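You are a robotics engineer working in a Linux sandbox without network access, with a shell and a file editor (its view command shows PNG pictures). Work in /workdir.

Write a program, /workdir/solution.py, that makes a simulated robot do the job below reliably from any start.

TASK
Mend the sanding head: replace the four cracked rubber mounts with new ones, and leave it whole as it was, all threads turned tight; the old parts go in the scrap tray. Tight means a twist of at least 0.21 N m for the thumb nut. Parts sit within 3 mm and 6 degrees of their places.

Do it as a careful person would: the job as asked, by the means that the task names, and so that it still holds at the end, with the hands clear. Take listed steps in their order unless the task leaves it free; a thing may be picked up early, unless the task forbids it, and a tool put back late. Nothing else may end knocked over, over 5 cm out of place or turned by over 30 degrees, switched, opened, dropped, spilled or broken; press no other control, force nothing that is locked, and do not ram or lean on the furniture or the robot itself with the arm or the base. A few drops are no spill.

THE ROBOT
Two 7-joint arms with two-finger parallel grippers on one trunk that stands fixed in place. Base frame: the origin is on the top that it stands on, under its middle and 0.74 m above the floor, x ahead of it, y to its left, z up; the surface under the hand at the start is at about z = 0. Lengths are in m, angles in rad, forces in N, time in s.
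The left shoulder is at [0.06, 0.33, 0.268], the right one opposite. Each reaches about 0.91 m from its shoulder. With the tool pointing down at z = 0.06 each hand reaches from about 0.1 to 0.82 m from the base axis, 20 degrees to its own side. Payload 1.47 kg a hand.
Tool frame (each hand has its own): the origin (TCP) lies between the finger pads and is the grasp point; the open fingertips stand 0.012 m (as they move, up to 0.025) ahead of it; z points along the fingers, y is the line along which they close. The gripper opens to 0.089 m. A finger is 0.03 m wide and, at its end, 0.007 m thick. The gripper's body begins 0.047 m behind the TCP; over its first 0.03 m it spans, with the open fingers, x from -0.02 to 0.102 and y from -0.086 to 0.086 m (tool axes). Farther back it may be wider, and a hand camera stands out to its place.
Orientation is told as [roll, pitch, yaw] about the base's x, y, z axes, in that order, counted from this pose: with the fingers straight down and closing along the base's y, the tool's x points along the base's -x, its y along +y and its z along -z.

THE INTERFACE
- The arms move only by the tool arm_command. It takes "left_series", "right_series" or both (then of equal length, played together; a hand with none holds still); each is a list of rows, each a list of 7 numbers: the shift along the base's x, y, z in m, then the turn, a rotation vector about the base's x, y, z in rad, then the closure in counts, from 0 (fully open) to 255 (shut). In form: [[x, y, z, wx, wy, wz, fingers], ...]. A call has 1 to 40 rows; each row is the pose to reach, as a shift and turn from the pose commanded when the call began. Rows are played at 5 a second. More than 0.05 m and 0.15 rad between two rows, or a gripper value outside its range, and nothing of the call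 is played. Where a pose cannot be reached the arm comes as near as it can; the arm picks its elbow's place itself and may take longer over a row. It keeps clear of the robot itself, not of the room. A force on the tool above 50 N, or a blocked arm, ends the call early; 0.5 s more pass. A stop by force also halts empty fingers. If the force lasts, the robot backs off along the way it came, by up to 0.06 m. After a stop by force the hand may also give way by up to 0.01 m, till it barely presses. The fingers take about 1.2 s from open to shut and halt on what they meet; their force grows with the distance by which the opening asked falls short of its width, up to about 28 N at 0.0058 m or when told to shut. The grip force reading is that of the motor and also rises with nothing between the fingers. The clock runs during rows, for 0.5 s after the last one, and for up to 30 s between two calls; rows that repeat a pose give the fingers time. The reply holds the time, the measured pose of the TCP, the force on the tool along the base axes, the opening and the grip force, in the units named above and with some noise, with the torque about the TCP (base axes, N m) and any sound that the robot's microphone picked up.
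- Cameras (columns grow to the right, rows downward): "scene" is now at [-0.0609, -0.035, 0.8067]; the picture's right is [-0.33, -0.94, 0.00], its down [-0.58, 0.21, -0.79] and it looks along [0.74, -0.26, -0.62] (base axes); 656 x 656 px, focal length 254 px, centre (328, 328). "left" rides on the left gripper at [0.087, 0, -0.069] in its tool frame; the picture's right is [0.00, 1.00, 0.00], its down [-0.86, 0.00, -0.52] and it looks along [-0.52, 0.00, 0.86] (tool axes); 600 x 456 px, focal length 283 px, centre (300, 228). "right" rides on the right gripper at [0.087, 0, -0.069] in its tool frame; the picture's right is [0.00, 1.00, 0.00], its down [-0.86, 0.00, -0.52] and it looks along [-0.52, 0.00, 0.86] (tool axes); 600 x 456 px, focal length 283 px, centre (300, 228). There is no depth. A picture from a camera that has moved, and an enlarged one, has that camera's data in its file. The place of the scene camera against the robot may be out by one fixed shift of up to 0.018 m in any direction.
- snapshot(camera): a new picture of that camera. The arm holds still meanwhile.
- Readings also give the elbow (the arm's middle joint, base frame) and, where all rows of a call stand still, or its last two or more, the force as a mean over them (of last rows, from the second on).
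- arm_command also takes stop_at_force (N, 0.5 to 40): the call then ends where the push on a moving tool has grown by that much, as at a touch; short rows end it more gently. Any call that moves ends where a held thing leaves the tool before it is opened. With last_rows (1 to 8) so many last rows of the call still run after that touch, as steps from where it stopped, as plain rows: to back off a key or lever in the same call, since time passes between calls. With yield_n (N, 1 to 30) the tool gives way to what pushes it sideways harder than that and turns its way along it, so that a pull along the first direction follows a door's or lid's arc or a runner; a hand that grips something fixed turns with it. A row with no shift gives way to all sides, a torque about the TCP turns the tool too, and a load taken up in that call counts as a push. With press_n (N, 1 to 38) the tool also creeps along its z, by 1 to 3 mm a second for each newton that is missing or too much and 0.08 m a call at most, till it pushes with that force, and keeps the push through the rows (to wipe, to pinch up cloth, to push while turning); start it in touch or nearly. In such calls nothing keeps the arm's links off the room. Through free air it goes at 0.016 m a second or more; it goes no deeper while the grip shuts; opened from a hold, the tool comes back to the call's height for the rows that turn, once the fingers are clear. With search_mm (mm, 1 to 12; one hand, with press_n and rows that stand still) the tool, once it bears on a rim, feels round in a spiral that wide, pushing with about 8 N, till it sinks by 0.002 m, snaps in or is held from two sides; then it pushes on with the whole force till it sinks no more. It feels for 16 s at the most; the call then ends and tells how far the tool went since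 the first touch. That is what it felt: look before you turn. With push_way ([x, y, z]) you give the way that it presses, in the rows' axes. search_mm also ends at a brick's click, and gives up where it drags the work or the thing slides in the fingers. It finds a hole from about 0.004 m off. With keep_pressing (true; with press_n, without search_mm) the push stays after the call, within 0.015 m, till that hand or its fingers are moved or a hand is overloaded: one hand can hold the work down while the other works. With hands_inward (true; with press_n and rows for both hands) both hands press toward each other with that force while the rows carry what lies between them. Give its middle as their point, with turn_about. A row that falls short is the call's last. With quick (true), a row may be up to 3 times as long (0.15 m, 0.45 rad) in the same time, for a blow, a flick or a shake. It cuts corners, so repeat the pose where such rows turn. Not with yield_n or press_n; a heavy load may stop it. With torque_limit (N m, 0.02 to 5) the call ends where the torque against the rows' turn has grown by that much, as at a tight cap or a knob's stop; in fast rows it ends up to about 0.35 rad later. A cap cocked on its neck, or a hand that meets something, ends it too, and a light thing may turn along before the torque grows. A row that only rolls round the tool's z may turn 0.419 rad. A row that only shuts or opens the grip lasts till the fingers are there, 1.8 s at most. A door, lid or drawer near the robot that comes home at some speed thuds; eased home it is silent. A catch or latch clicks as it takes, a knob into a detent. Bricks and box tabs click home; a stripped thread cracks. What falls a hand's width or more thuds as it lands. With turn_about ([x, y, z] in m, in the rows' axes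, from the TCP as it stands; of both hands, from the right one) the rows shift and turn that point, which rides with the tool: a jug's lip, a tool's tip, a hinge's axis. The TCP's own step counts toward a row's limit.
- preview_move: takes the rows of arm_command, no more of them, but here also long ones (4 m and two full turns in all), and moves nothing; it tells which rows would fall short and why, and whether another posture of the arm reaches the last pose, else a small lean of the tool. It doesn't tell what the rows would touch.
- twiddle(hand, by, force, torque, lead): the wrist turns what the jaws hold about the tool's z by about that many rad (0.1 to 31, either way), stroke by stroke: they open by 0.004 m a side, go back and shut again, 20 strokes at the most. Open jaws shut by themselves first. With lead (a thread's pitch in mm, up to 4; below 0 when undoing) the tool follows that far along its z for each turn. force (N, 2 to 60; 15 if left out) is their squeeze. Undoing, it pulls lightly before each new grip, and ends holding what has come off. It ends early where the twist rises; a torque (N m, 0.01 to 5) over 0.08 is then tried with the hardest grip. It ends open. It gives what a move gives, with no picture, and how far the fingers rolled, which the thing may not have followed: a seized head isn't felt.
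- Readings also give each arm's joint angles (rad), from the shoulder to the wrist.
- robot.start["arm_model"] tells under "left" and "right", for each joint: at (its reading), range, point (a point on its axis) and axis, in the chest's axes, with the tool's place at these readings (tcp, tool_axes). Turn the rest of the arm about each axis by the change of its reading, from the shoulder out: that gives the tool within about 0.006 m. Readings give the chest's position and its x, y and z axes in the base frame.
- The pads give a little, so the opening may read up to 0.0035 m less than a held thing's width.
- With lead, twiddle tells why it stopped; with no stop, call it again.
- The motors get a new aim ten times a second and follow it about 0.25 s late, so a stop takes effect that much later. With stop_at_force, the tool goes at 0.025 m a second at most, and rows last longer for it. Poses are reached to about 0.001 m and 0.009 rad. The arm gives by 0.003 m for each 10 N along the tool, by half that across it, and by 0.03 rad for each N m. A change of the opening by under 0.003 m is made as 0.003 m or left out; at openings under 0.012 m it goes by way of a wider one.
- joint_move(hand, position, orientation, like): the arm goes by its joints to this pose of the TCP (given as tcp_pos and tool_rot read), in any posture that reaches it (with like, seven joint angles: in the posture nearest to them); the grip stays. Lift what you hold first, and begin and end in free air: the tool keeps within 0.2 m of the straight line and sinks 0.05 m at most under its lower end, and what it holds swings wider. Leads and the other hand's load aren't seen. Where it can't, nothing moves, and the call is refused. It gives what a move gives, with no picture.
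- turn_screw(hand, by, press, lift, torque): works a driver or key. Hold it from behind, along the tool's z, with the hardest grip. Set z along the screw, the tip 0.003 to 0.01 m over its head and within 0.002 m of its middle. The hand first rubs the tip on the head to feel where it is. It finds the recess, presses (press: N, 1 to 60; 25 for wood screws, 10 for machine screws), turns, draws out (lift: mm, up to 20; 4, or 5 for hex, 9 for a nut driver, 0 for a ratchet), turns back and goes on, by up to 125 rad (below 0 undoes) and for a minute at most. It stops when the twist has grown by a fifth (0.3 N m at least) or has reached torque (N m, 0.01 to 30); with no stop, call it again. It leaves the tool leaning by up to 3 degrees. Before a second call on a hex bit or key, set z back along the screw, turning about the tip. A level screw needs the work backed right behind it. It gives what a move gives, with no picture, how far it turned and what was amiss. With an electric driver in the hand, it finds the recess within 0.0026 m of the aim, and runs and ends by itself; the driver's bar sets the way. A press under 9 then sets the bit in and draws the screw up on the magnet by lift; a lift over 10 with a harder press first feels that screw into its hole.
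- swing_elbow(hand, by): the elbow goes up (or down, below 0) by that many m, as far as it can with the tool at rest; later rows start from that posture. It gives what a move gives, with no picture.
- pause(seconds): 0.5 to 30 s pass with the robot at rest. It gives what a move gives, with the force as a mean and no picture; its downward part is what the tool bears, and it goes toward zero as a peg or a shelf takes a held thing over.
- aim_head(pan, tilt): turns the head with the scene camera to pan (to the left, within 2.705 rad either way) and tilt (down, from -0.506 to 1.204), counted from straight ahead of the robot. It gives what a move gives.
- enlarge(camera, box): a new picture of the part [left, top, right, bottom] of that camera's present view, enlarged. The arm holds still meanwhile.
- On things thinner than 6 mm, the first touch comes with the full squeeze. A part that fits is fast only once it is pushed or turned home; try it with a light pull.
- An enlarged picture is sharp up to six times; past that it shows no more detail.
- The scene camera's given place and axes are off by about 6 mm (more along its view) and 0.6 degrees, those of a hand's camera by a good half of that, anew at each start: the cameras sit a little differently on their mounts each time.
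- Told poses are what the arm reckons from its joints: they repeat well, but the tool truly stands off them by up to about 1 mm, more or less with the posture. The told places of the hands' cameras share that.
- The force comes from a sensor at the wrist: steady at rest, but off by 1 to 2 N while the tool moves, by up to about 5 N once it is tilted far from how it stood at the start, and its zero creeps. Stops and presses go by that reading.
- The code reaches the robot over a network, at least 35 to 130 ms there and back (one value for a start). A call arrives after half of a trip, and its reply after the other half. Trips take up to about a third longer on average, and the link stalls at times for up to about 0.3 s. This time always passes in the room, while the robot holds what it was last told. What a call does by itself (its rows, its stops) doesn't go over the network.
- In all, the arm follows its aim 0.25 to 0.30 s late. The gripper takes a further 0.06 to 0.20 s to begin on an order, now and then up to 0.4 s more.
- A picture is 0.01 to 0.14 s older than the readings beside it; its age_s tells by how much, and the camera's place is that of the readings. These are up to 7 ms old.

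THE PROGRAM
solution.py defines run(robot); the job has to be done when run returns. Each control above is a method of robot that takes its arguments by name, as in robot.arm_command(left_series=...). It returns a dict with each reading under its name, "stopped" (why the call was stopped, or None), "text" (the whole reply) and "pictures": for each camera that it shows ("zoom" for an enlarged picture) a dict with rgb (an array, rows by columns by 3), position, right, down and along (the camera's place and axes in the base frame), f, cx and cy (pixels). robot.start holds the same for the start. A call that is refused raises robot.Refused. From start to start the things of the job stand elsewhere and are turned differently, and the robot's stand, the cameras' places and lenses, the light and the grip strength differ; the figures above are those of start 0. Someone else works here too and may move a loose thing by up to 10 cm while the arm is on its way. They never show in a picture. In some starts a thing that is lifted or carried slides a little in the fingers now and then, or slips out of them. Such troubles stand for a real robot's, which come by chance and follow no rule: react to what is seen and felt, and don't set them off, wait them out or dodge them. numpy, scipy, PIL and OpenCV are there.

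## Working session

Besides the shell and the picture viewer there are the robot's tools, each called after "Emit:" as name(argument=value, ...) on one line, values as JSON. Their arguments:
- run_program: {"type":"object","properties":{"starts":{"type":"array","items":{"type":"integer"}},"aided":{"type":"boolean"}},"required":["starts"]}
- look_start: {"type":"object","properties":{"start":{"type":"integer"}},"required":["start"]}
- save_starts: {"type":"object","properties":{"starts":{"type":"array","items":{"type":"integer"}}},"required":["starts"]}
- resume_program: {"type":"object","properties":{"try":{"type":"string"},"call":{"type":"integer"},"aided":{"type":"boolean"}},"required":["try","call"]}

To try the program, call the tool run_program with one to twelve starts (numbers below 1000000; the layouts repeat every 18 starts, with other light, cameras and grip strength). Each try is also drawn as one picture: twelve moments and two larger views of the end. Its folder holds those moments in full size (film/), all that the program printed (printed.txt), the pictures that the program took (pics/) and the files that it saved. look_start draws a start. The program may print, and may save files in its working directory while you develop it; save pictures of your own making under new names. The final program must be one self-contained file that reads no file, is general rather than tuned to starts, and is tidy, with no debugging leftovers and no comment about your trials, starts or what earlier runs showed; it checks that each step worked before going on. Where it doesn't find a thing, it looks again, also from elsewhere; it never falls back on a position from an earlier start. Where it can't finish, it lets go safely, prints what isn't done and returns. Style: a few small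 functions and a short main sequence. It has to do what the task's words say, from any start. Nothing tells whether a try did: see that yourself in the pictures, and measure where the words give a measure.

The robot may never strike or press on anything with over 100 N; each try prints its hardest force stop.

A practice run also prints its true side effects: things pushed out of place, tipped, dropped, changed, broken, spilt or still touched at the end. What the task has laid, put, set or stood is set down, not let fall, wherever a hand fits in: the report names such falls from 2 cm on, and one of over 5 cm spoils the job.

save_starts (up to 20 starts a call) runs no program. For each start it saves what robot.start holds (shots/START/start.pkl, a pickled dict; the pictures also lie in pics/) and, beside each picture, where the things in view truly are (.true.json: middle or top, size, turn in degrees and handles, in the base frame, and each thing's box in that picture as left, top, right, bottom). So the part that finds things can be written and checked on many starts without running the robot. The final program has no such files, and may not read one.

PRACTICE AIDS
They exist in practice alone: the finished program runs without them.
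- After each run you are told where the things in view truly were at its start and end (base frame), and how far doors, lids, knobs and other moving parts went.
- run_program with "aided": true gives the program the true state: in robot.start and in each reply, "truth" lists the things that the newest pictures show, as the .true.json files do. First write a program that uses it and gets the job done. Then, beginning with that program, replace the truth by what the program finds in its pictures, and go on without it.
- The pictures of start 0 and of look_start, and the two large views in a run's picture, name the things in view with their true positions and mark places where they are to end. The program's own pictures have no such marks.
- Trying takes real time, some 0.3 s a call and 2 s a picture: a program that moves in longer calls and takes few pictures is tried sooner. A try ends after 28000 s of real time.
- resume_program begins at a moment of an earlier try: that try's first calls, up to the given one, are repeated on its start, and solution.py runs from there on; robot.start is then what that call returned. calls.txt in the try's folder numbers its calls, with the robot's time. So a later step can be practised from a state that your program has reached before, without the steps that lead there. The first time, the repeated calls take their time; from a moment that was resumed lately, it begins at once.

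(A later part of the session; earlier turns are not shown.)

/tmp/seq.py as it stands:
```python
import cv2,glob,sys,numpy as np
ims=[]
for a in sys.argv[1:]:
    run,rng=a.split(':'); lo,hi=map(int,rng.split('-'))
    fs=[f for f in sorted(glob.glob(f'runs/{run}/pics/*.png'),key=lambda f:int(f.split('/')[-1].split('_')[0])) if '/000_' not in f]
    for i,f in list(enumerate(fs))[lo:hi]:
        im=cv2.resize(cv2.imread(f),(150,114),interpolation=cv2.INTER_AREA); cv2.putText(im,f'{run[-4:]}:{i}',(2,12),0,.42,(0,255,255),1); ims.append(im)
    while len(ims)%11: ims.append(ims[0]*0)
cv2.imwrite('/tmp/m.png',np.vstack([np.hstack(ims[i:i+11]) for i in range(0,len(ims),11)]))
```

View /tmp/ends.png

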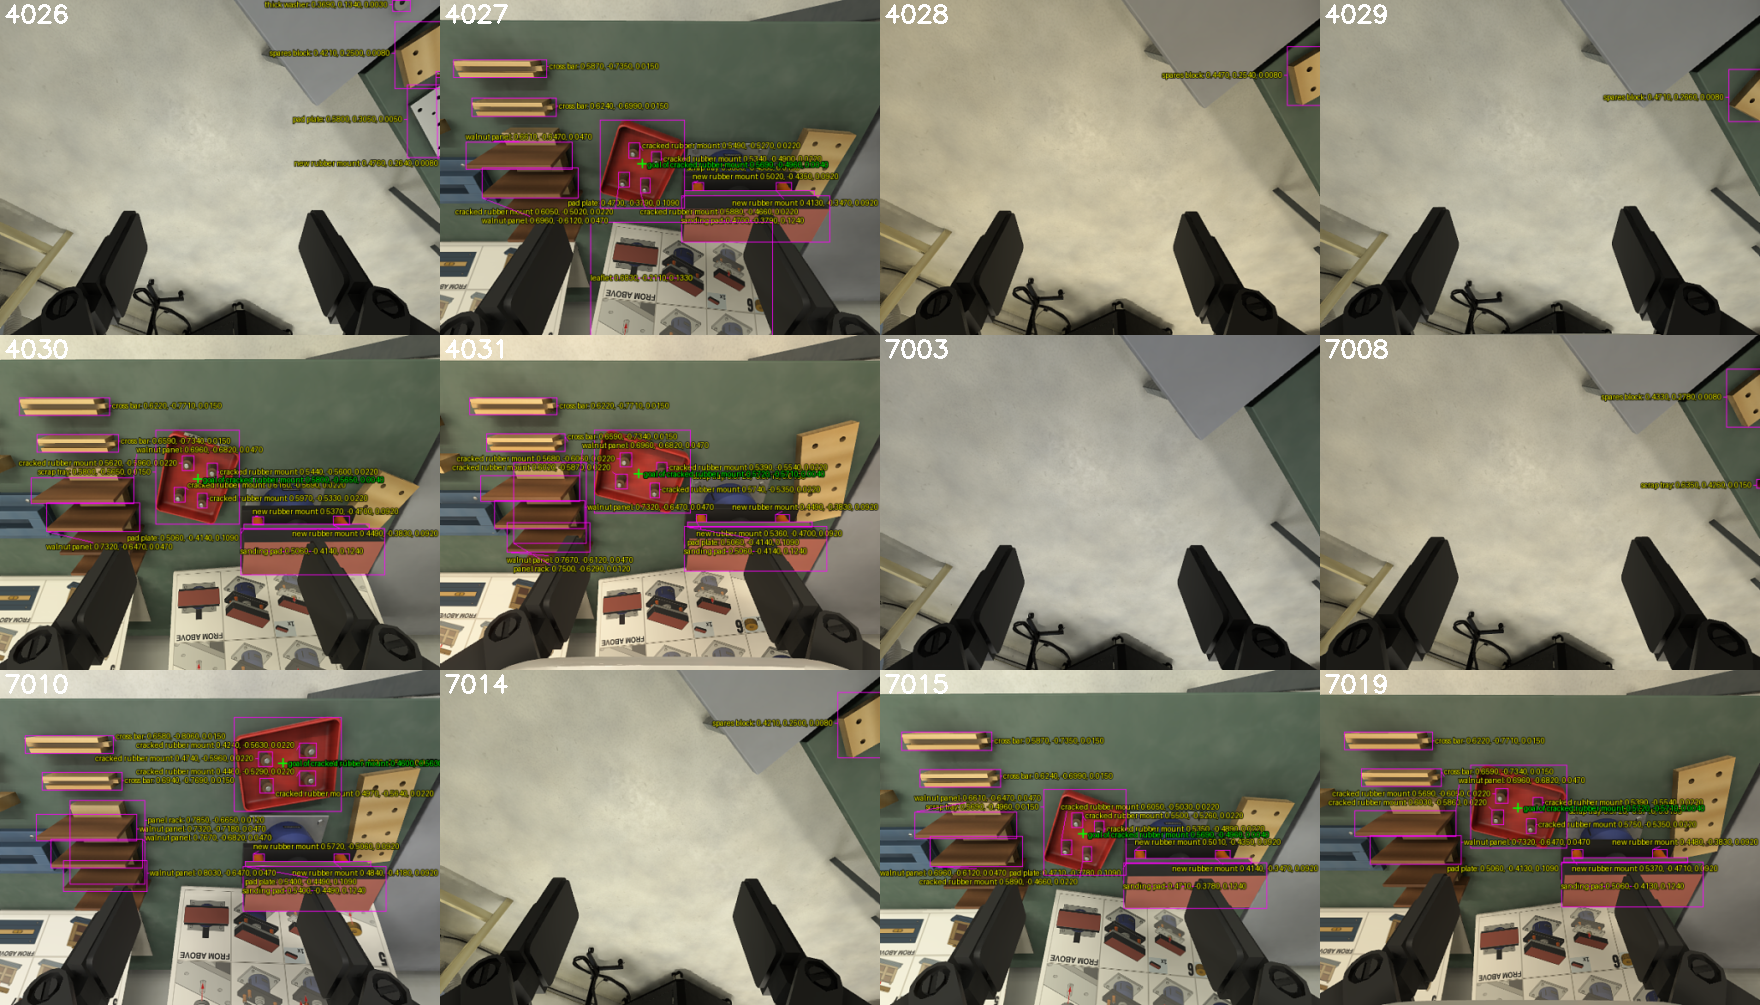

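```bash
cd /workdir; for s in 4026 4027 4028 4029 4030 4031 7003 7008 7010 7014 7015 7019; do echo "== $s"; cat runs/061_start$s/printed.txt | tail -8; ls runs/061_start$s/pics/*.png | wc -l; done; ls runs/061_start4026
```

```text
== 4026
Stopped: the new mount is not in the fingers. Not done: fit new mounts, put together, check and withdraw
101
== 4027
37
== 4028
41
== 4029
56
== 4030
42
== 4031
37
== 7003
37
== 7008
38
== 7010
41
== 7014
38
== 7015
37
== 7019
40
calls.txt
film
film.png
pics
printed.txt
solution.py
```

```bash
cd /workdir; python3 /tmp/seq.py 061_start4026:22-101
```

```text
(no output)
```

View /tmp/m.png

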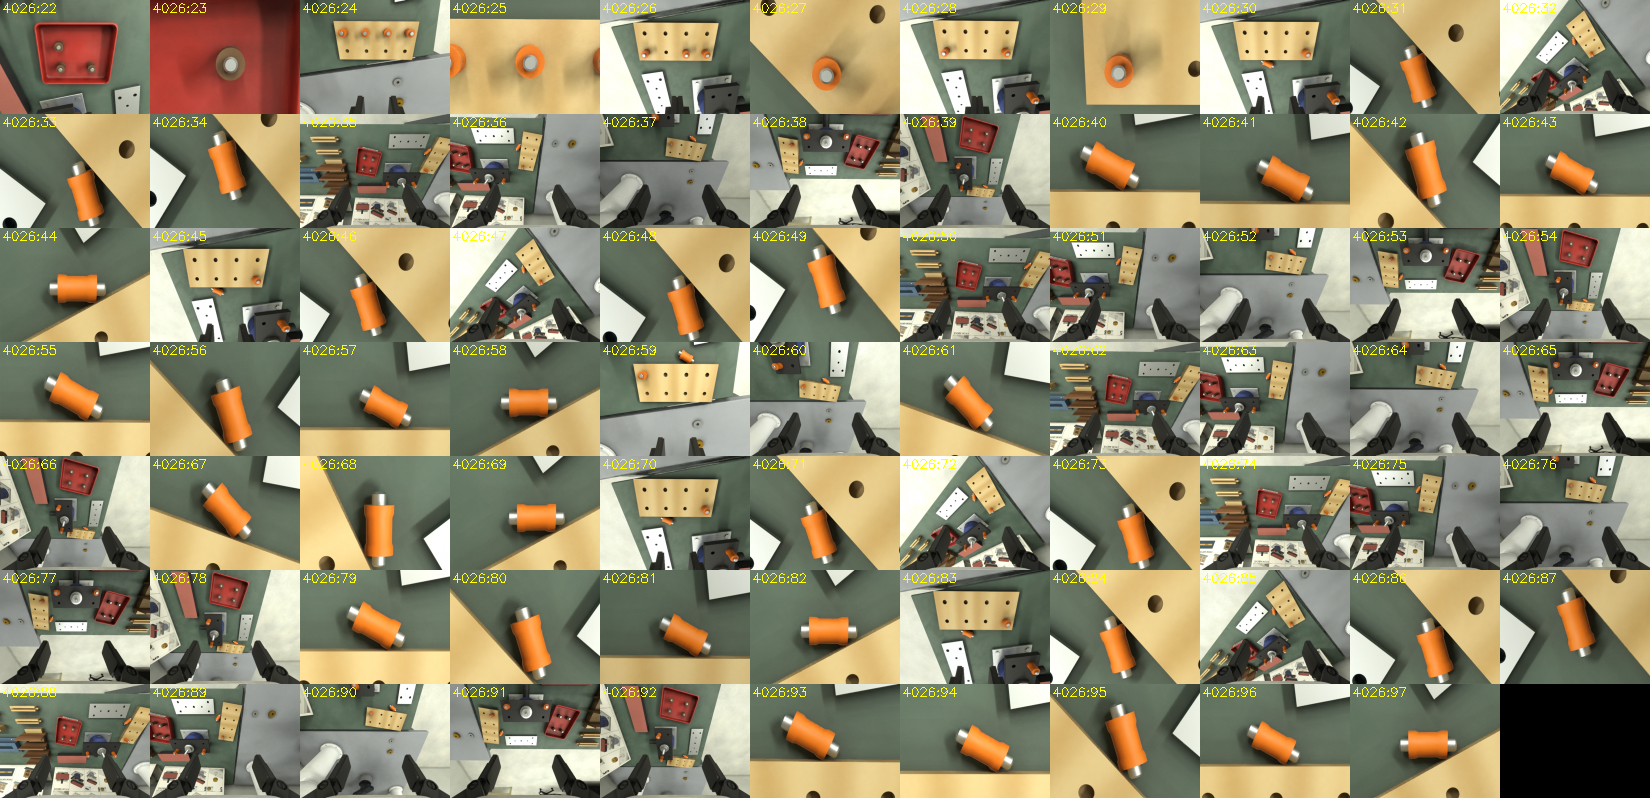

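```bash
cd /workdir; sed -n 1,560p solution.py
```

```text
"""Replaces the four rubber mounts of a sanding head, working with one arm and its hand camera.

Places on the bench are told in the frame of the head: u along the pad and away from the robot, v to its left.
The yaw of a hand is the direction in which its camera looks; the fingers close across it.
"""
from collections import namedtuple
from contextlib import suppress

import cv2
import numpy as np
from scipy.optimize import least_squares
from scipy.spatial.transform import Rotation

# Ranges of hue in degrees, of saturation, and of brightness as a share of the green bench's (3 where overexposed)
COLOURS = dict(
    red=(-12, 6.2, 0.35, 1, 0.25, 9), salmon=(5.2, 15, 0.3, 0.56, 0.7, 9), rubber=(14, 29.5, 0.28, 1, 0.3, 9),
    orange=(14, 52, 0.58, 1, 3, 9), wood=(29.5, 52, 0.25, 0.58, 0.6, 9), straw=(29.5, 110, 0.2, 0.58, 3, 9),
    brass=(35, 64, 0.58, 1, 0.4, 9), green=(90, 165, 0.07, 0.3, 0.35, 2.5), slate=(175, 290, 0, 0.2, 0.65, 9),
    neutral=(-60, 300, 0, 0.024, 0.9, 9), warm=(-60, 185, 0, 0.07, 0.9, 9), glare=(-60, 300, 0, 0.24, 1.95, 9),
    pale=(-60, 300, 0, 0.2, 0.9, 9), black=(-60, 300, 0, 0.06, 0, 0.88), shade=(-60, 85, 0, 0.16, 0, 0.45))
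STEEL, RUBBER = 'neutral warm glare', 'rubber orange'
BENCH_GREEN, TOP_GREY = np.array([0.878, 1, 0.896]), np.array([0.987, 1, 1.033])

# grip: height of the tool point over the top face; seat: height of that face in the whole head
Kind = namedtuple('Kind', 'name colour length width height grip seat')
PAD = Kind('pad', 'salmon', 0.174, 0.058, 0.034, -0.002, 0.141)
NUT = Kind('nut', 'brass', 0.028, 0.028, 0.012, 0.0145, 0.132)
WASHER = Kind('washer', STEEL, 0.024, 0.024, 0.006, 0.0203, 0.120)
PLATE = Kind('plate', STEEL, 0.170, 0.058, 0.010, 0.0125, 0.114)
OLD = Kind('old mount', RUBBER, 0.016, 0.016, 0.030, 0.009, 0.104)
NEW = Kind('new mount', RUBBER, 0.016, 0.016, 0.030, 0.005, 0.104)
LYING = Kind('lying mount', RUBBER, 0.024, 0.016, 0.016, 0.011, None)
STUD_END = Kind('stud', 'pale', 0.008, 0.008, 0.006, 0, None)
TRAY = Kind('tray', 'red', 0.140, 0.110, 0.030, 0, None)
BLOCK = Kind('block', 'wood straw', 0.176, 0.080, 0.016, 0, None)
FINGER = Kind('finger', None, 0.030, 0.055, 0.065, 0, None)
SURROUNDINGS = Kind('surroundings', None, 0.2, 0.2, 0, 0, None)
# What to look for when a part may lie any way up
OUTLINES = dict.fromkeys((OLD, NEW), OLD._replace(name='mount')) | {PAD: PAD._replace(colour='salmon black shade')}
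# Quarter turns that right a part: its shape as it lies, and for each turn the heights of its middle before and after,
# the grip told from that middle (ahead, up), and the pitch of the hand as it takes hold
TIPPING = {NEW: (LYING, [((0.008, 0.018), (0.016, 0.0185), 1.05)]),
           NUT: (NUT, [((0.006, 0.014), (0.013, 0.0195), 1.05), ((0.014, 0.006), (0.015, 0.013), 1.05)]),
           PAD: (OUTLINES[PAD], [((0.0135, 0.087), (0.075, 0.0155), 1.0), ((0.087, 0.0205), (0.0115, 0.065), 1.4)])}
# A way to take a thing from above; shift: how far the tool point lies ahead of the thing's middle
Hold = namedtuple('Hold', 'point yaw opening shift drawback')
MOUNT_HOLES = [(0.062, 0.018), (-0.062, 0.018), (0.062, -0.018), (-0.062, -0.018)]
SCRAP_SPOTS = [(0.03, 0.02), (0.03, -0.02), (-0.03, 0.02), (-0.03, -0.02)]
CARRIER_TOP, SPINDLE_TOP, STUD, TRAY_FLOOR = 0.080, 0.131, 0.006, 0.004
THREAD_PITCH, THREAD_LENGTH, NUT_TWIST = 1.25, 0.0075, 0.3

BENCH_VIEWS = [(0.12, -0.12, 0.5), (-0.16, -0.1, 0.5), (-0.18, -0.04, 1)]  # u, v, yaw in half turns
TRAVEL_Z, HIGH_Z, FINGERTIP, WIDE_OPEN, LEG, EASY_REACH = 0.19, 0.23, 0.025, 0.089, 0.15, 0.6
# Joint angles that take the left elbow from the outside round the front, over the shoulder and to the inside
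ELBOW_ROUND = [(1.9, -0.8, -1.5, 1.9, -0.8, 1.4, 0), (1.3, 0.5, -1.5, 1.9, 0.5, 1.2, 0),
               (-1.6, -0.6, 1.4, 2.1, 0.6, 1.2, 0)]
UP, FLAT = np.array([0, 0, 1.0]), np.array([1.0, 1.0, 0])


class Unfinished(Exception):
    pass


class Lost(Unfinished):
    pass


def turned(points, yaw):
    cos, sin = np.cos(yaw), np.sin(yaw)
    return np.asarray(points) @ [[cos, sin, 0], [-sin, cos, 0], [0, 0, 1]]


def rotation(angles):
    return Rotation.from_euler('xyz', angles)


def wrapped(angle, period=2 * np.pi):
    return (angle + period / 2) % period - period / 2


def apart(a, b):
    return np.linalg.norm((a - b)[..., :2], axis=-1)


def lattice(half_x, half_y, step):
    xs, ys = (np.linspace(-half, half, 2 * int(round(half / step)) + 1) for half in (half_x, half_y))
    return np.stack(np.meshgrid(xs, ys, [0.0], indexing='ij'), -1)[:, :, 0]


class Thing:
    """A part or a place for one, told by the middle of its top face."""

    def __init__(self, kind, top, yaw=0.0, loose=True):
        self.kind, self.top, self.yaw, self.loose = kind, np.array(top, float), yaw, loose
        self.lost = False

    @property
    def round(self):
        return self.kind.length == self.kind.width

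    def turns(self, step):
        """The turns that leave its outline the same, in steps of so many degrees if it is round."""
        return np.radians(np.arange(-180, 180, step) if self.round else [0, 180])

    def point(self, local):
        return self.top + turned(local, self.yaw)

    def local(self, points):
        return turned(points - self.top, -self.yaw)

    def covers(self, points, margin=0.0):
        return (abs(self.local(points)[..., :2]) < np.array([self.kind.length, self.kind.width]) / 2 + margin).all(-1)

    def move_to(self, place):
        self.top, self.yaw, self.loose = place.top.copy(), place.yaw, place.loose


# ---------------------------------------------------------------- seeing

def smoothed(picture):
    return cv2.GaussianBlur(picture['rgb'].astype('f4'), (0, 0), 1.0) + 4


def white_balance(picture):
    """The gains that give the bench its true green: it is a large area, a little less red than the greys. Or None."""
    rgb = smoothed(picture)[::7, ::7]
    rgb = rgb[(rgb.min(-1) > 25) & (rgb.max(-1) < 255)]
    tints = np.log(rgb[:, ::2] / rgb[:, 1:2])
    offsets = tints - tints[::10, None]
    alike, greys = (abs(offsets) < 0.04).all(-1), (abs(offsets - [0.13, 0.08]) < [0.035, 0.09]).all(-1)
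    best = (alike.sum(1) * greys.sum(1)).argmax()
    if min(alike[best].mean(), greys[best].mean()) < 0.03:
        return None
    bench = rgb[alike[best]]
    return BENCH_GREEN / np.median(bench / bench[:, 1:2], 0) / np.median(bench[:, 1])


def camera_frame(picture):
    return np.array([picture[key] for key in ('position', 'right', 'down', 'along')])


class View:
    """A picture as hue, saturation and brightness, with the place and axes of its camera."""

    def __init__(self, picture, gains, frame, fix=np.zeros(6)):
        self.f, self.centre, self.frame = picture['f'], np.array([picture['cx'], picture['cy']]) - 0.5, frame
        self.rgb = (smoothed(picture) * gains).astype('f4')
        self.hsv = cv2.cvtColor(self.rgb, cv2.COLOR_RGB2HSV)
        self.hsv[..., 0] = (self.hsv[..., 0] + 60) % 360 - 60
        self.hsv[smoothed(picture).max(-1) > 250, 2] = 3
        self.visible = np.ones(self.hsv.shape[:2], 'u1')
        self.correct(fix)

    def correct(self, fix):
        self.origin = self.frame[0] + fix[:3] @ self.frame[1:]
        self.axes = Rotation.from_rotvec(fix[3:]).as_matrix() @ self.frame[1:]

    def pixel(self, points):
        rays = (points - self.origin) @ self.axes.T
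        return rays[..., :2] / np.maximum(rays[..., 2:], 1e-3) * self.f + self.centre

    def place(self, pixels, z):
        rays = np.c_[(pixels - self.centre) / self.f, np.ones(len(pixels))] @ self.axes
        return self.origin + rays * (z - self.origin[2]) / rays[:, 2:]

    def sample(self, image, points):
        return cv2.remap(image.astype('f4'), self.pixel(points).astype('f4'), None, cv2.INTER_LINEAR)

    def shows(self, colour, points):
        masks = [cv2.inRange(self.hsv, COLOURS[name][::2], COLOURS[name][1::2]) for name in colour.split()]
        return self.sample(np.any(masks, 0) * self.visible, points)

    def hide(self, thing):
        outline = thing.point(rim(thing)[0] + 0.005 * rim(thing)[1])
        pixels = self.pixel(np.vstack([outline, outline - thing.kind.height * UP]))
        cv2.fillConvexPoly(self.visible, cv2.convexHull(np.clip(pixels, -5000, 5000).astype('i4')), 0)


def rim(thing):
    """Points on the edge of the top face and their outward normals, in the thing's own frame."""
    half = np.array([thing.kind.length, thing.kind.width, 0]) / 2
    if thing.round:
        normals = np.array([turned([1, 0, 0], angle) for angle in np.radians(np.arange(0, 360, 7.5))])
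        return normals * half, normals
    normals = np.repeat([[1, 0, 0], [0, 1, 0], [-1, 0, 0], [0, -1, 0]], 24, 0)
    return (normals + turned(normals, np.pi / 2) * np.tile(np.linspace(-0.85, 0.85, 24), 4)[:, None]) * half, normals


def stencil(kind, yaw, step):
    border = kind.width / 6
    half = step * np.ceil((np.hypot(kind.length, kind.width) / 2 + border) / step)
    x, y, _ = np.moveaxis(abs(turned(lattice(half, half, step), -yaw)), -1, 0)
    beyond = np.hypot(x, y) - kind.width / 2 if kind.length == kind.width else \
        np.maximum(x - kind.length / 2, y - kind.width / 2)
    inside, around = beyond < 0, (beyond >= 0) & (beyond < border)
    return (inside / inside.sum() - around / around.sum()).astype('f4')


def match(views, thing, reach, allowed=lambda points: True):
    """The best likeness of the thing within reach of its place, and how like it is, up to 1."""
    kind, step = thing.kind, thing.kind.width / 14
    points = thing.top + lattice(reach + kind.length * 0.7, reach + kind.length * 0.7, step)
    mask = np.max([view.shows(kind.colour, points) for view in views], 0)
    near = (apart(points, thing.top) <= reach) & allowed(points)
    yaws = thing.yaw + np.radians([0] if thing.round else np.arange(-90, 90, 5))
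    scores = np.array([cv2.filter2D(mask, -1, stencil(kind, yaw, step)) * near for yaw in yaws])
    turn, i, j = np.unravel_index(scores.argmax(), scores.shape)
    return Thing(kind, points[i, j], yaws[turn]), scores.max()


def edges(view, thing, reach):
    points, normals = rim(thing)
    lines = thing.point(points[:, None] + normals[:, None] * np.linspace(-reach, reach, 31)[:, None])
    inside = view.shows(thing.kind.colour, lines)
    seen = view.sample(view.visible, lines).min(1) > 0.99
    good = seen & (inside[:, :4].mean(1) > 0.9) & (inside[:, -4:].mean(1) < 0.1)
    offsets = (inside.sum(1, keepdims=True) - 15.5) / 15 * reach
    return view.pixel(thing.point(points + normals * offsets))[good], points[good], normals[good]


def fit(views, thing, reaches, fix=None):
    """Moves the thing onto its edges in the views, and with fix the camera too. Tells the share that agrees."""
    def misfit(x):
        trial = Thing(thing.kind, [x[0], x[1], thing.top[2]], x[2])
        for view in views if fix is not None else []:
            view.correct(x[4:])
        gaps = [((trial.local(view.place(pixels, trial.top[2])) - points) * normals).sum(1) - x[3]
                for view, (pixels, points, normals) in zip(views, found)]
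        return np.concatenate(gaps + [x[3:4], 0.05 * (x[:3] - [*thing.top[:2], thing.yaw]) * [1, 1, 0.1]])

    x = np.r_[thing.top[:2], thing.yaw, 0, [] if fix is None else fix]
    for reach in reaches:
        found = [edges(view, thing, reach) for view in views]
        x = least_squares(misfit, x, loss='soft_l1', f_scale=2e-4, max_nfev=100).x
        thing.top[:2], thing.yaw = x[:2], x[2]
    if fix is not None:
        fix[:] = x[4:]
    return (abs(misfit(x)[:-4]) < 7e-4).sum() / len(views) / len(rim(thing)[0])


def measure(view, thing):
    """The thing as a close view shows it, its likeness, and the share of its edges that agree.
    A standing mount is told by the bright end of its stud, with rubber all round it."""
    def in_rubber(points):
        return np.mean([view.shows(RUBBER, points + step - STUD * UP) for step in 0.8 * rim(thing)[0][::4]], 0) > 0.5

    reach = 0.015 + thing.kind.width / 2
    if thing.kind in (OLD, NEW):
        found, score = match([view], Thing(STUD_END, thing.top + 0.7 * STUD * UP, thing.yaw), reach, in_rubber)
    else:
        found, score = match([view], thing, reach)
    share = fit([view], found, (0.002 + found.kind.width / 10, 0.0025, 0.0015))
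    return Thing(thing.kind, [*found.top[:2], thing.top[2]], found.yaw), score, share


# ---------------------------------------------------------------- moving

class Hand:
    def __init__(self, robot, side):
        self.robot, self.side, self.mirror = robot, side, 1 if side == 'left' else -1
        self.shoulder = np.array([0.06, 0.33 * self.mirror, 0])
        self.opening, self.tilt, self.held, self.shift, self.widths = WIDE_OPEN, (0, 0), None, 0.0, (0, 0)
        self.gains, self.fix, self.heard = None, np.zeros(6), ''
        self.by_wall = side == 'left'
        self.note(robot.start)
        self.lens = robot.start['pictures'][side]
        frame = camera_frame(self.lens)
        frame[0] -= self.position
        self.camera = rotation(self.angles).inv().apply(frame)

    def read(self, name):
        return np.array(self.reply[f'{self.side}_{name}'])

    def note(self, reply, trust=1.0):
        """Keeps track of the commanded pose, drawn toward the measured one, and of the thing in the fingers."""
        self.reply, self.heard = reply, self.heard + (reply.get('heard') or '')
        position, angles = self.read('tcp_pos'), self.read('tool_rot')
        if trust < 1 and not reply['stopped'] and np.linalg.norm(position - self.position) < 0.004:
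            self.position = self.position + trust * (position - self.position)
            self.angles = self.angles + trust * wrapped(angles - self.angles)
        else:
            expected = self.bearing(position) + np.pi + self.mirror * self.read('joint angles')[6]
            angles[2] = expected + wrapped(angles[2] - expected)
            self.position, self.angles = position, angles
        if self.held and ('left the tool' in reply['text'] or not self.widths[0] < self.read('width') < self.widths[1]):
            lost, self.held = self.held, None
            if lost.loose:
                lost.top[:2] = position[:2]
            raise Lost(f'the {lost.kind.name} is not in the fingers')
        return reply['text']

    def bearing(self, position):
        return np.arctan2(*(position - self.shoulder)[1::-1])

    def reaches(self, points):
        return (apart(points, self.shoulder) > (0.23 if self.by_wall else 0.18)) & (apart(points, self.shoulder) < 0.69)

    def wrist_turn(self, position, yaw):
        return wrapped(yaw - self.bearing(position) - np.pi)

    def unwound(self, position, yaw):
        return self.bearing(position) + np.pi + self.wrist_turn(position, yaw)

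    def play(self, rows, trust=0.3, **options):
        series = [[*map(float, row), max(0.0, 255 * (1 - self.opening / WIDE_OPEN))] for row in rows]
        return self.note(self.robot.arm_command(**{self.side + '_series': series}, **options), trust)

    def go(self, position, yaw=None, step=0.035, **options):
        """A straight move with the fingers down, or at the set roll and pitch. False if something stopped it."""
        position = np.array(position, float)
        yaw = self.angles[2] if yaw is None else self.unwound(position, yaw)
        for _ in range(4):
            shift, turn = position - self.position, [*self.tilt, yaw] - self.angles
            count = int(max(1, np.ceil(np.linalg.norm(shift) / step), np.ceil(np.linalg.norm(turn) / 0.14)))
            shares = np.arange(1, min(count, 22) + 1)[:, None] / count
            turns = rotation(self.angles + shares * turn) * rotation(self.angles).inv()
            self.position, self.angles = self.position + shares[-1] * shift, self.angles + shares[-1] * turn
            self.play(np.c_[shares * shift, turns.as_rotvec()], **options)
            if shares[-1] == 1 or self.reply['stopped']:
                break
        return not self.reply['stopped']

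    def level(self, z, **options):
        return self.go([*self.position[:2], z], **options)

    def feel(self, position, force=4):
        """A slow move that ends at a touch; as the force is noisy, a touch has to be felt twice. True if it touched."""
        return not any(self.go(position, step=0.003, stop_at_force=force) for _ in range(2))

    def travel(self, position, yaw, within=0.01):
        """Up, across and down. The arm by the wall goes in short legs and minds its elbow between them."""
        if self.position[2] < TRAVEL_Z - 0.005:
            self.level(TRAVEL_Z)
        if any(self.tilt):
            self.tilt = 0, 0
            self.go(self.position)
        over = np.array([*position[:2], max(TRAVEL_Z, position[2])])
        for _ in range(12 if self.reaches(over) else 0):
            self.mind_elbow(over)
            start, turn = self.position, self.unwound(over, yaw) - self.angles[2]
            share = 1 / max(1, np.ceil(apart(over, start) / LEG), np.ceil(abs(turn) / 1.7)) if self.by_wall else 1
            if not self.go(start + share * (over - start), self.angles[2] + share * turn):
                self.go(start)
                break
            if share == 1:
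                if (position[2] >= TRAVEL_Z or self.go(position)) and apart(self.position, position) < within:
                    return
                break
        raise Unfinished('the arm is blocked or out of reach')

    def lean(self):
        return -self.mirror * turned(self.read('elbow') - self.shoulder, -self.bearing(self.position))[1]

    def swing(self, by):
        self.note(self.robot.swing_elbow(hand=self.side, by=float(by)))

    def mind_elbow(self, goal):
        """A low elbow meets the trunk; by the wall, an upright one can rise into a shelf or fall toward the wall."""
        self.turn_elbow_inward()
        if self.by_wall and self.lean() < (0.13 if apart(goal, self.shoulder) > 0.32 else 0.21):
            self.swing(-0.03)
        elif abs(self.lean()) > 0.245:
            self.swing(max(0.02, 0.45 - self.read('elbow')[2]))

    def turn_elbow_inward(self):
        """An elbow that has to pass over the shoulder does so with the arm turned well away from the wall."""
        if not self.by_wall or self.lean() >= 0.015 or apart(self.position, self.shoulder) > EASY_REACH:
            return
        swivel, lift = self.read('joint angles')[:2]
        postures = np.array(ELBOW_ROUND[1 if lift > 0.05 else 0 if swivel > 0.5 else 2:])
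        self.level(max(self.position[2], HIGH_Z))
        station = self.position if len(postures) == 1 else self.shoulder + turned([0.5, 0, HIGH_Z], -0.5)
        postures[:, 0] -= self.bearing(station)
        for posture in postures:
            self.note(self.robot.joint_move(hand=self.side, position=station.tolist(), like=posture.tolist(),
                                            orientation=[0, 0, float(wrapped(self.bearing(station) + np.pi))]))
            if self.reply['stopped']:
                break
        if self.lean() < 0.015:
            raise Unfinished('the elbow cannot be kept clear of the wall')

    def jaws(self, opening):
        self.opening = opening
        self.play(np.zeros((1, 6)), trust=0)

    def grasp(self, thing, askew=False, shift=0.0):
        self.held, self.shift = thing, shift
        self.widths = (0.003, WIDE_OPEN) if askew else thing.kind.width * np.array([0.75, 1.15])
        self.jaws(0)

    def let_go(self, opening):
        self.held = None
        self.jaws(opening)

    def press(self, force, **options):
        return self.play(np.zeros((2 if options else 10, 6)), trust=1, press_n=force, **options)

    def twiddle(self, by, **options):
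        """Turns a nut, with the first stroke in the middle of the wrist's range."""
        self.go(self.position, self.angles[2] + np.sign(by) * np.pi / 2 - self.mirror * self.read('joint angles')[6])
        text = self.note(self.robot.twiddle(hand=self.side, by=by, lead=float(np.sign(by)) * THREAD_PITCH, **options))
        self.opening = float(self.read('width'))
        return text

    def look(self, point=None, radius=1.0):
        """A view from the hand at rest, enlarged round the point if one is given."""
        self.note(self.robot.pause(seconds=0.5), trust=0)
        frame = rotation(self.read('tool_rot')).apply(self.camera)
        frame[0] += self.read('tcp_pos')
        if point is None:
            picture = self.robot.snapshot(camera=self.side)['pictures'][self.side]
        else:
            size, ray = np.array(self.lens['rgb'].shape[1::-1]), frame[1:] @ (point - frame[0])
            half = size * np.clip(self.lens['f'] * radius / ray[2] / size[1], 1 / 12, 1 / 2)
            middle = np.clip(size / 2 + self.lens['f'] * ray[:2] / ray[2], half, size - half)
            box = [int(round(edge)) for edge in np.r_[middle - half, middle + half]]
            picture = self.robot.enlarge(camera=self.side, box=box)['pictures']['zoom']
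        if self.gains is None:
            self.gains = white_balance(picture)
        return View(picture, 0 if self.gains is None else self.gains, frame, self.fix)

    def open_fingers(self):
        yaw = self.angles[2]
        return [Thing(FINGER, self.position + turned([0, y, 0.05], yaw), yaw) for y in (-0.068, 0.068)]


# ---------------------------------------------------------------- finding room

def opening_for(kind):
    return kind.width + (0.026 if kind.name == 'pad' else 0.014)


def holds(thing, opening, shift=0.0, turn=0.0, drawback=0.0):
    return [Hold(thing.top + turned([shift, 0, thing.kind.grip], yaw), yaw, opening, shift, drawback)
            for yaw in thing.yaw + turn + thing.turns(15)]


def makeshift_holds(thing):
    """The ways to take a part that lies askew or hemmed in: also off its middle, and a lying mount by its ends."""
    kind, wide = thing.kind, min(thing.kind.length + 0.028, WIDE_OPEN)
    most = 0.009 if thing.round else 0.006 + kind.length / 3
    ways = [(opening_for(kind), most, 0, 0), (wide, 0.008, np.pi / 2, 0.012)] if kind is LYING else \
        [(wide, most, 0, 0), (opening_for(kind), most, 0, 0.014)]
    return [hold for opening, shift, turn, drawback in ways for share in (0, 0.5, -0.5, 1, -1)
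            for hold in holds(thing, opening, share * shift, turn, drawback + 0.008 * abs(share))]


def hand_boxes(opening):
    """The open hand as boxes round the tool point: back, front, half width, underside."""
    half = opening / 2
    return [(-0.015, 0.015, half + 0.008, -0.025), (-0.018, 0.018, half + 0.016, -0.015),
            (-0.02, 0.02, half + 0.03, 0.01), (-0.02, 0.02, half + 0.042, 0.025),
            (-0.102, 0.02, 0.05, 0.047), (-0.02, 0.02, 0.086, 0.047), (-0.102, 0.058, 0.06, 0.078)]


def laden_hand_boxes(kind):
    return hand_boxes(opening_for(kind)) + [(-kind.length / 2, kind.length / 2, kind.width / 2, -0.1)]


def slanted_hand_boxes(kind):
    """The further room that the hand needs to stand a thing on its end."""
    end, floor = kind.length / 2, -kind.height - kind.grip
    return [(0, end + 0.1, 0.09, floor + 0.02), (0, end + 0.16, 0.07, floor + 0.04),
            (0, end + 0.27, 0.09, floor + 0.09),
            (-end - 0.12, 0, 0.07, floor + 0.052) if kind.name == 'pad' else (-end - 0.14, 0, 0.07, floor + 0.016)]


def ease(hand, cloud, position, yaw, boxes):
    """How well a pose suits the hand: its gap to the obstacles, up to 0.02 m, less what is awkward for the arm."""
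    x, y, z = turned(cloud[cloud[:, 2] > position[2] - FINGERTIP - 0.001] - position, -yaw).T
    gap = min(np.max([back - x, x - front, abs(y) - half, 2 * (under - z)], 0).min(initial=0.02)
              for back, front, half, under in boxes)
    reach = apart(position, hand.shoulder)
    strain = max(0, (0.36 if hand.by_wall else 0.33) - reach, reach - EASY_REACH)
    return 2 * gap - 0.2 * strain - (abs(hand.wrist_turn(position, yaw)) > 2.4 or not hand.reaches(position))


class Bench:
    """What is known of the workplace: the head, the things, and where the green bench and the grey top lie bare."""
    STEP = 0.005

    def __init__(self, head, views, idle_hand):
        self.head, self.idle_hand, self.things = head, idle_hand, []
        self.cells = head.point(lattice(0.55, 0.4, self.STEP)) * FLAT
        u, v, _ = np.moveaxis(head.local(self.cells), -1, 0)
        self.green, grey = (self.opened(np.max([view.shows(colour, self.cells) for view in views], 0) > 0.9)
                            for colour in ('green', 'slate'))
        hull = cv2.convexHull(cv2.findNonZero(self.green.astype('u1')))
        outline = cv2.fillConvexPoly(np.zeros(u.shape, 'u1'), hull, 1) > 0
        self.inland = v - v[outline].min()
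        before_bench = (u < u[outline].min()) & (self.inland > 0) & (v < 0.2)
        self.grey = grey & before_bench & (apart(self.cells, 0) > 0.2)
        self.ground = outline | before_bench & (apart(self.cells, 0) > 0.12)
        self.clutter = ~self.green & (outline | (v > 0) & (u > u[outline].min())) & ((abs(u) > 0.1) | (abs(v) > 0.08))

    def tint(self, views):
        """The gains that give the grey top its true, faintly blue colour, by which it differs from steel."""
        colours = np.vstack([view.sample(view.rgb, self.cells)[self.grey & (view.shows('slate', self.cells) > 0.9)]
                             for view in views])
        return TOP_GREY / np.median(colours / colours[:, 1:2], 0) if len(colours) > 100 else 1

    @staticmethod
    def opened(mask):
        return cv2.morphologyEx(mask.astype('u1'), cv2.MORPH_OPEN, np.ones((3, 3))) > 0

    def at(self, grid, points):
        index = np.round(self.head.local(points)[..., :2] / self.STEP).astype(int) + np.array(grid.shape) // 2
        index = np.clip(index, 0, np.array(grid.shape) - 1)
        return grid[index[..., 0], index[..., 1]]

    def seat(self, kind, u=0.0, v=0.0):
        yaw = self.head.yaw + (np.pi / 2 if kind in (OLD, NEW) else np.pi)
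        return Thing(kind, self.head.point([u, v, kind.seat - PAD.seat]), yaw, loose=False)

    def add(self, thing):
        self.things.append(thing)
        return thing

    def obstacles(self, but=None):
        """Points on the tops of all that the hand must keep off; clutter of unknown shape counts as tall."""
        fixed = [lattice(0.086, 0.038, 0.01) + CARRIER_TOP * UP, lattice(0.07, 0.055, 0.01) + 0.008 * UP,
                 lattice(0.012, 0.03, 0.01) + [0, 0.065, 0.07], lattice(0.014, 0.014, 0.007) + 0.1 * UP,
                 SPINDLE_TOP * UP]
        clouds = [self.head.point(points - PAD.seat * UP) for points in fixed]
        clouds += [self.idle_hand + lattice(0.05, 0.05, 0.01), self.cells[::2, ::2][self.clutter[::2, ::2]] + 0.27 * UP]
        for thing in set(self.things) - {but}:
            kind = thing.kind
            top = lattice(kind.length / 2, kind.width / 2, 0.008)
            if kind is TRAY:
                top = rim(thing)[0] - TRAY_FLOOR * rim(thing)[1] * [[[0]], [[1]]]
            clouds.append(thing.point(top))
            if thing.loose and kind in (PAD, PLATE):  # room for the fingers that will fetch it
                clouds.append(thing.point(lattice(0.012, kind.width / 2 + 0.016, 0.008)))
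        return np.vstack([cloud.reshape(-1, 3) for cloud in clouds])

    def parking_place(self, hand, kind, but=None, for_tipping=False):
        """A bare spot near the head with room for the hand. The plate goes to the far end, which leaves more room.
        For tipping, the forearm comes down with the hand and has to stay off the wall."""
        free = ~np.any([thing.covers(self.cells) for thing in self.things if thing.loose and thing is not but], 0)
        margin = self.STEP * np.max([cv2.distanceTransform((bare & free).astype('u1'), cv2.DIST_L2, 3)
                                     for bare in (self.green, self.grey)], 0)
        reach = apart(self.cells, hand.shoulder)
        from_idle_hand = apart(np.linspace(self.head.top, self.cells, 12), self.idle_hand).min(0)
        roomy = (margin > kind.width / 2 + 0.012) & (reach > 0.24) & (reach < 0.66) & (from_idle_hand > 0.17)
        cloud, footprint = self.obstacles(but), lattice(kind.length / 2, kind.width / 2, 0.01)
        boxes = laden_hand_boxes(kind) + (slanted_hand_boxes(kind) if for_tipping else [])
        tall = cloud[cloud[:, 2] > TRAVEL_Z]

        def yaws(spot):
            if for_tipping:  # the hand leans across the arm, and never back toward the wall
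                across = np.pi * np.array([0.35, 0.5, 0.65])
                return hand.bearing(spot) + (across if hand.by_wall else np.r_[across, -across])
            return self.head.yaw + np.pi * np.array([1, 0.5, 1.5, 0.85, 1.15])

        def room(place):
            edge = self.at(margin, place.point(footprint)).min()
            return -1 if edge < 0.008 else (ease(hand, cloud, place.top + kind.grip * UP, place.yaw, boxes)
                                            + 0.2 * min(edge, 0.04))

        def merit(place):
```

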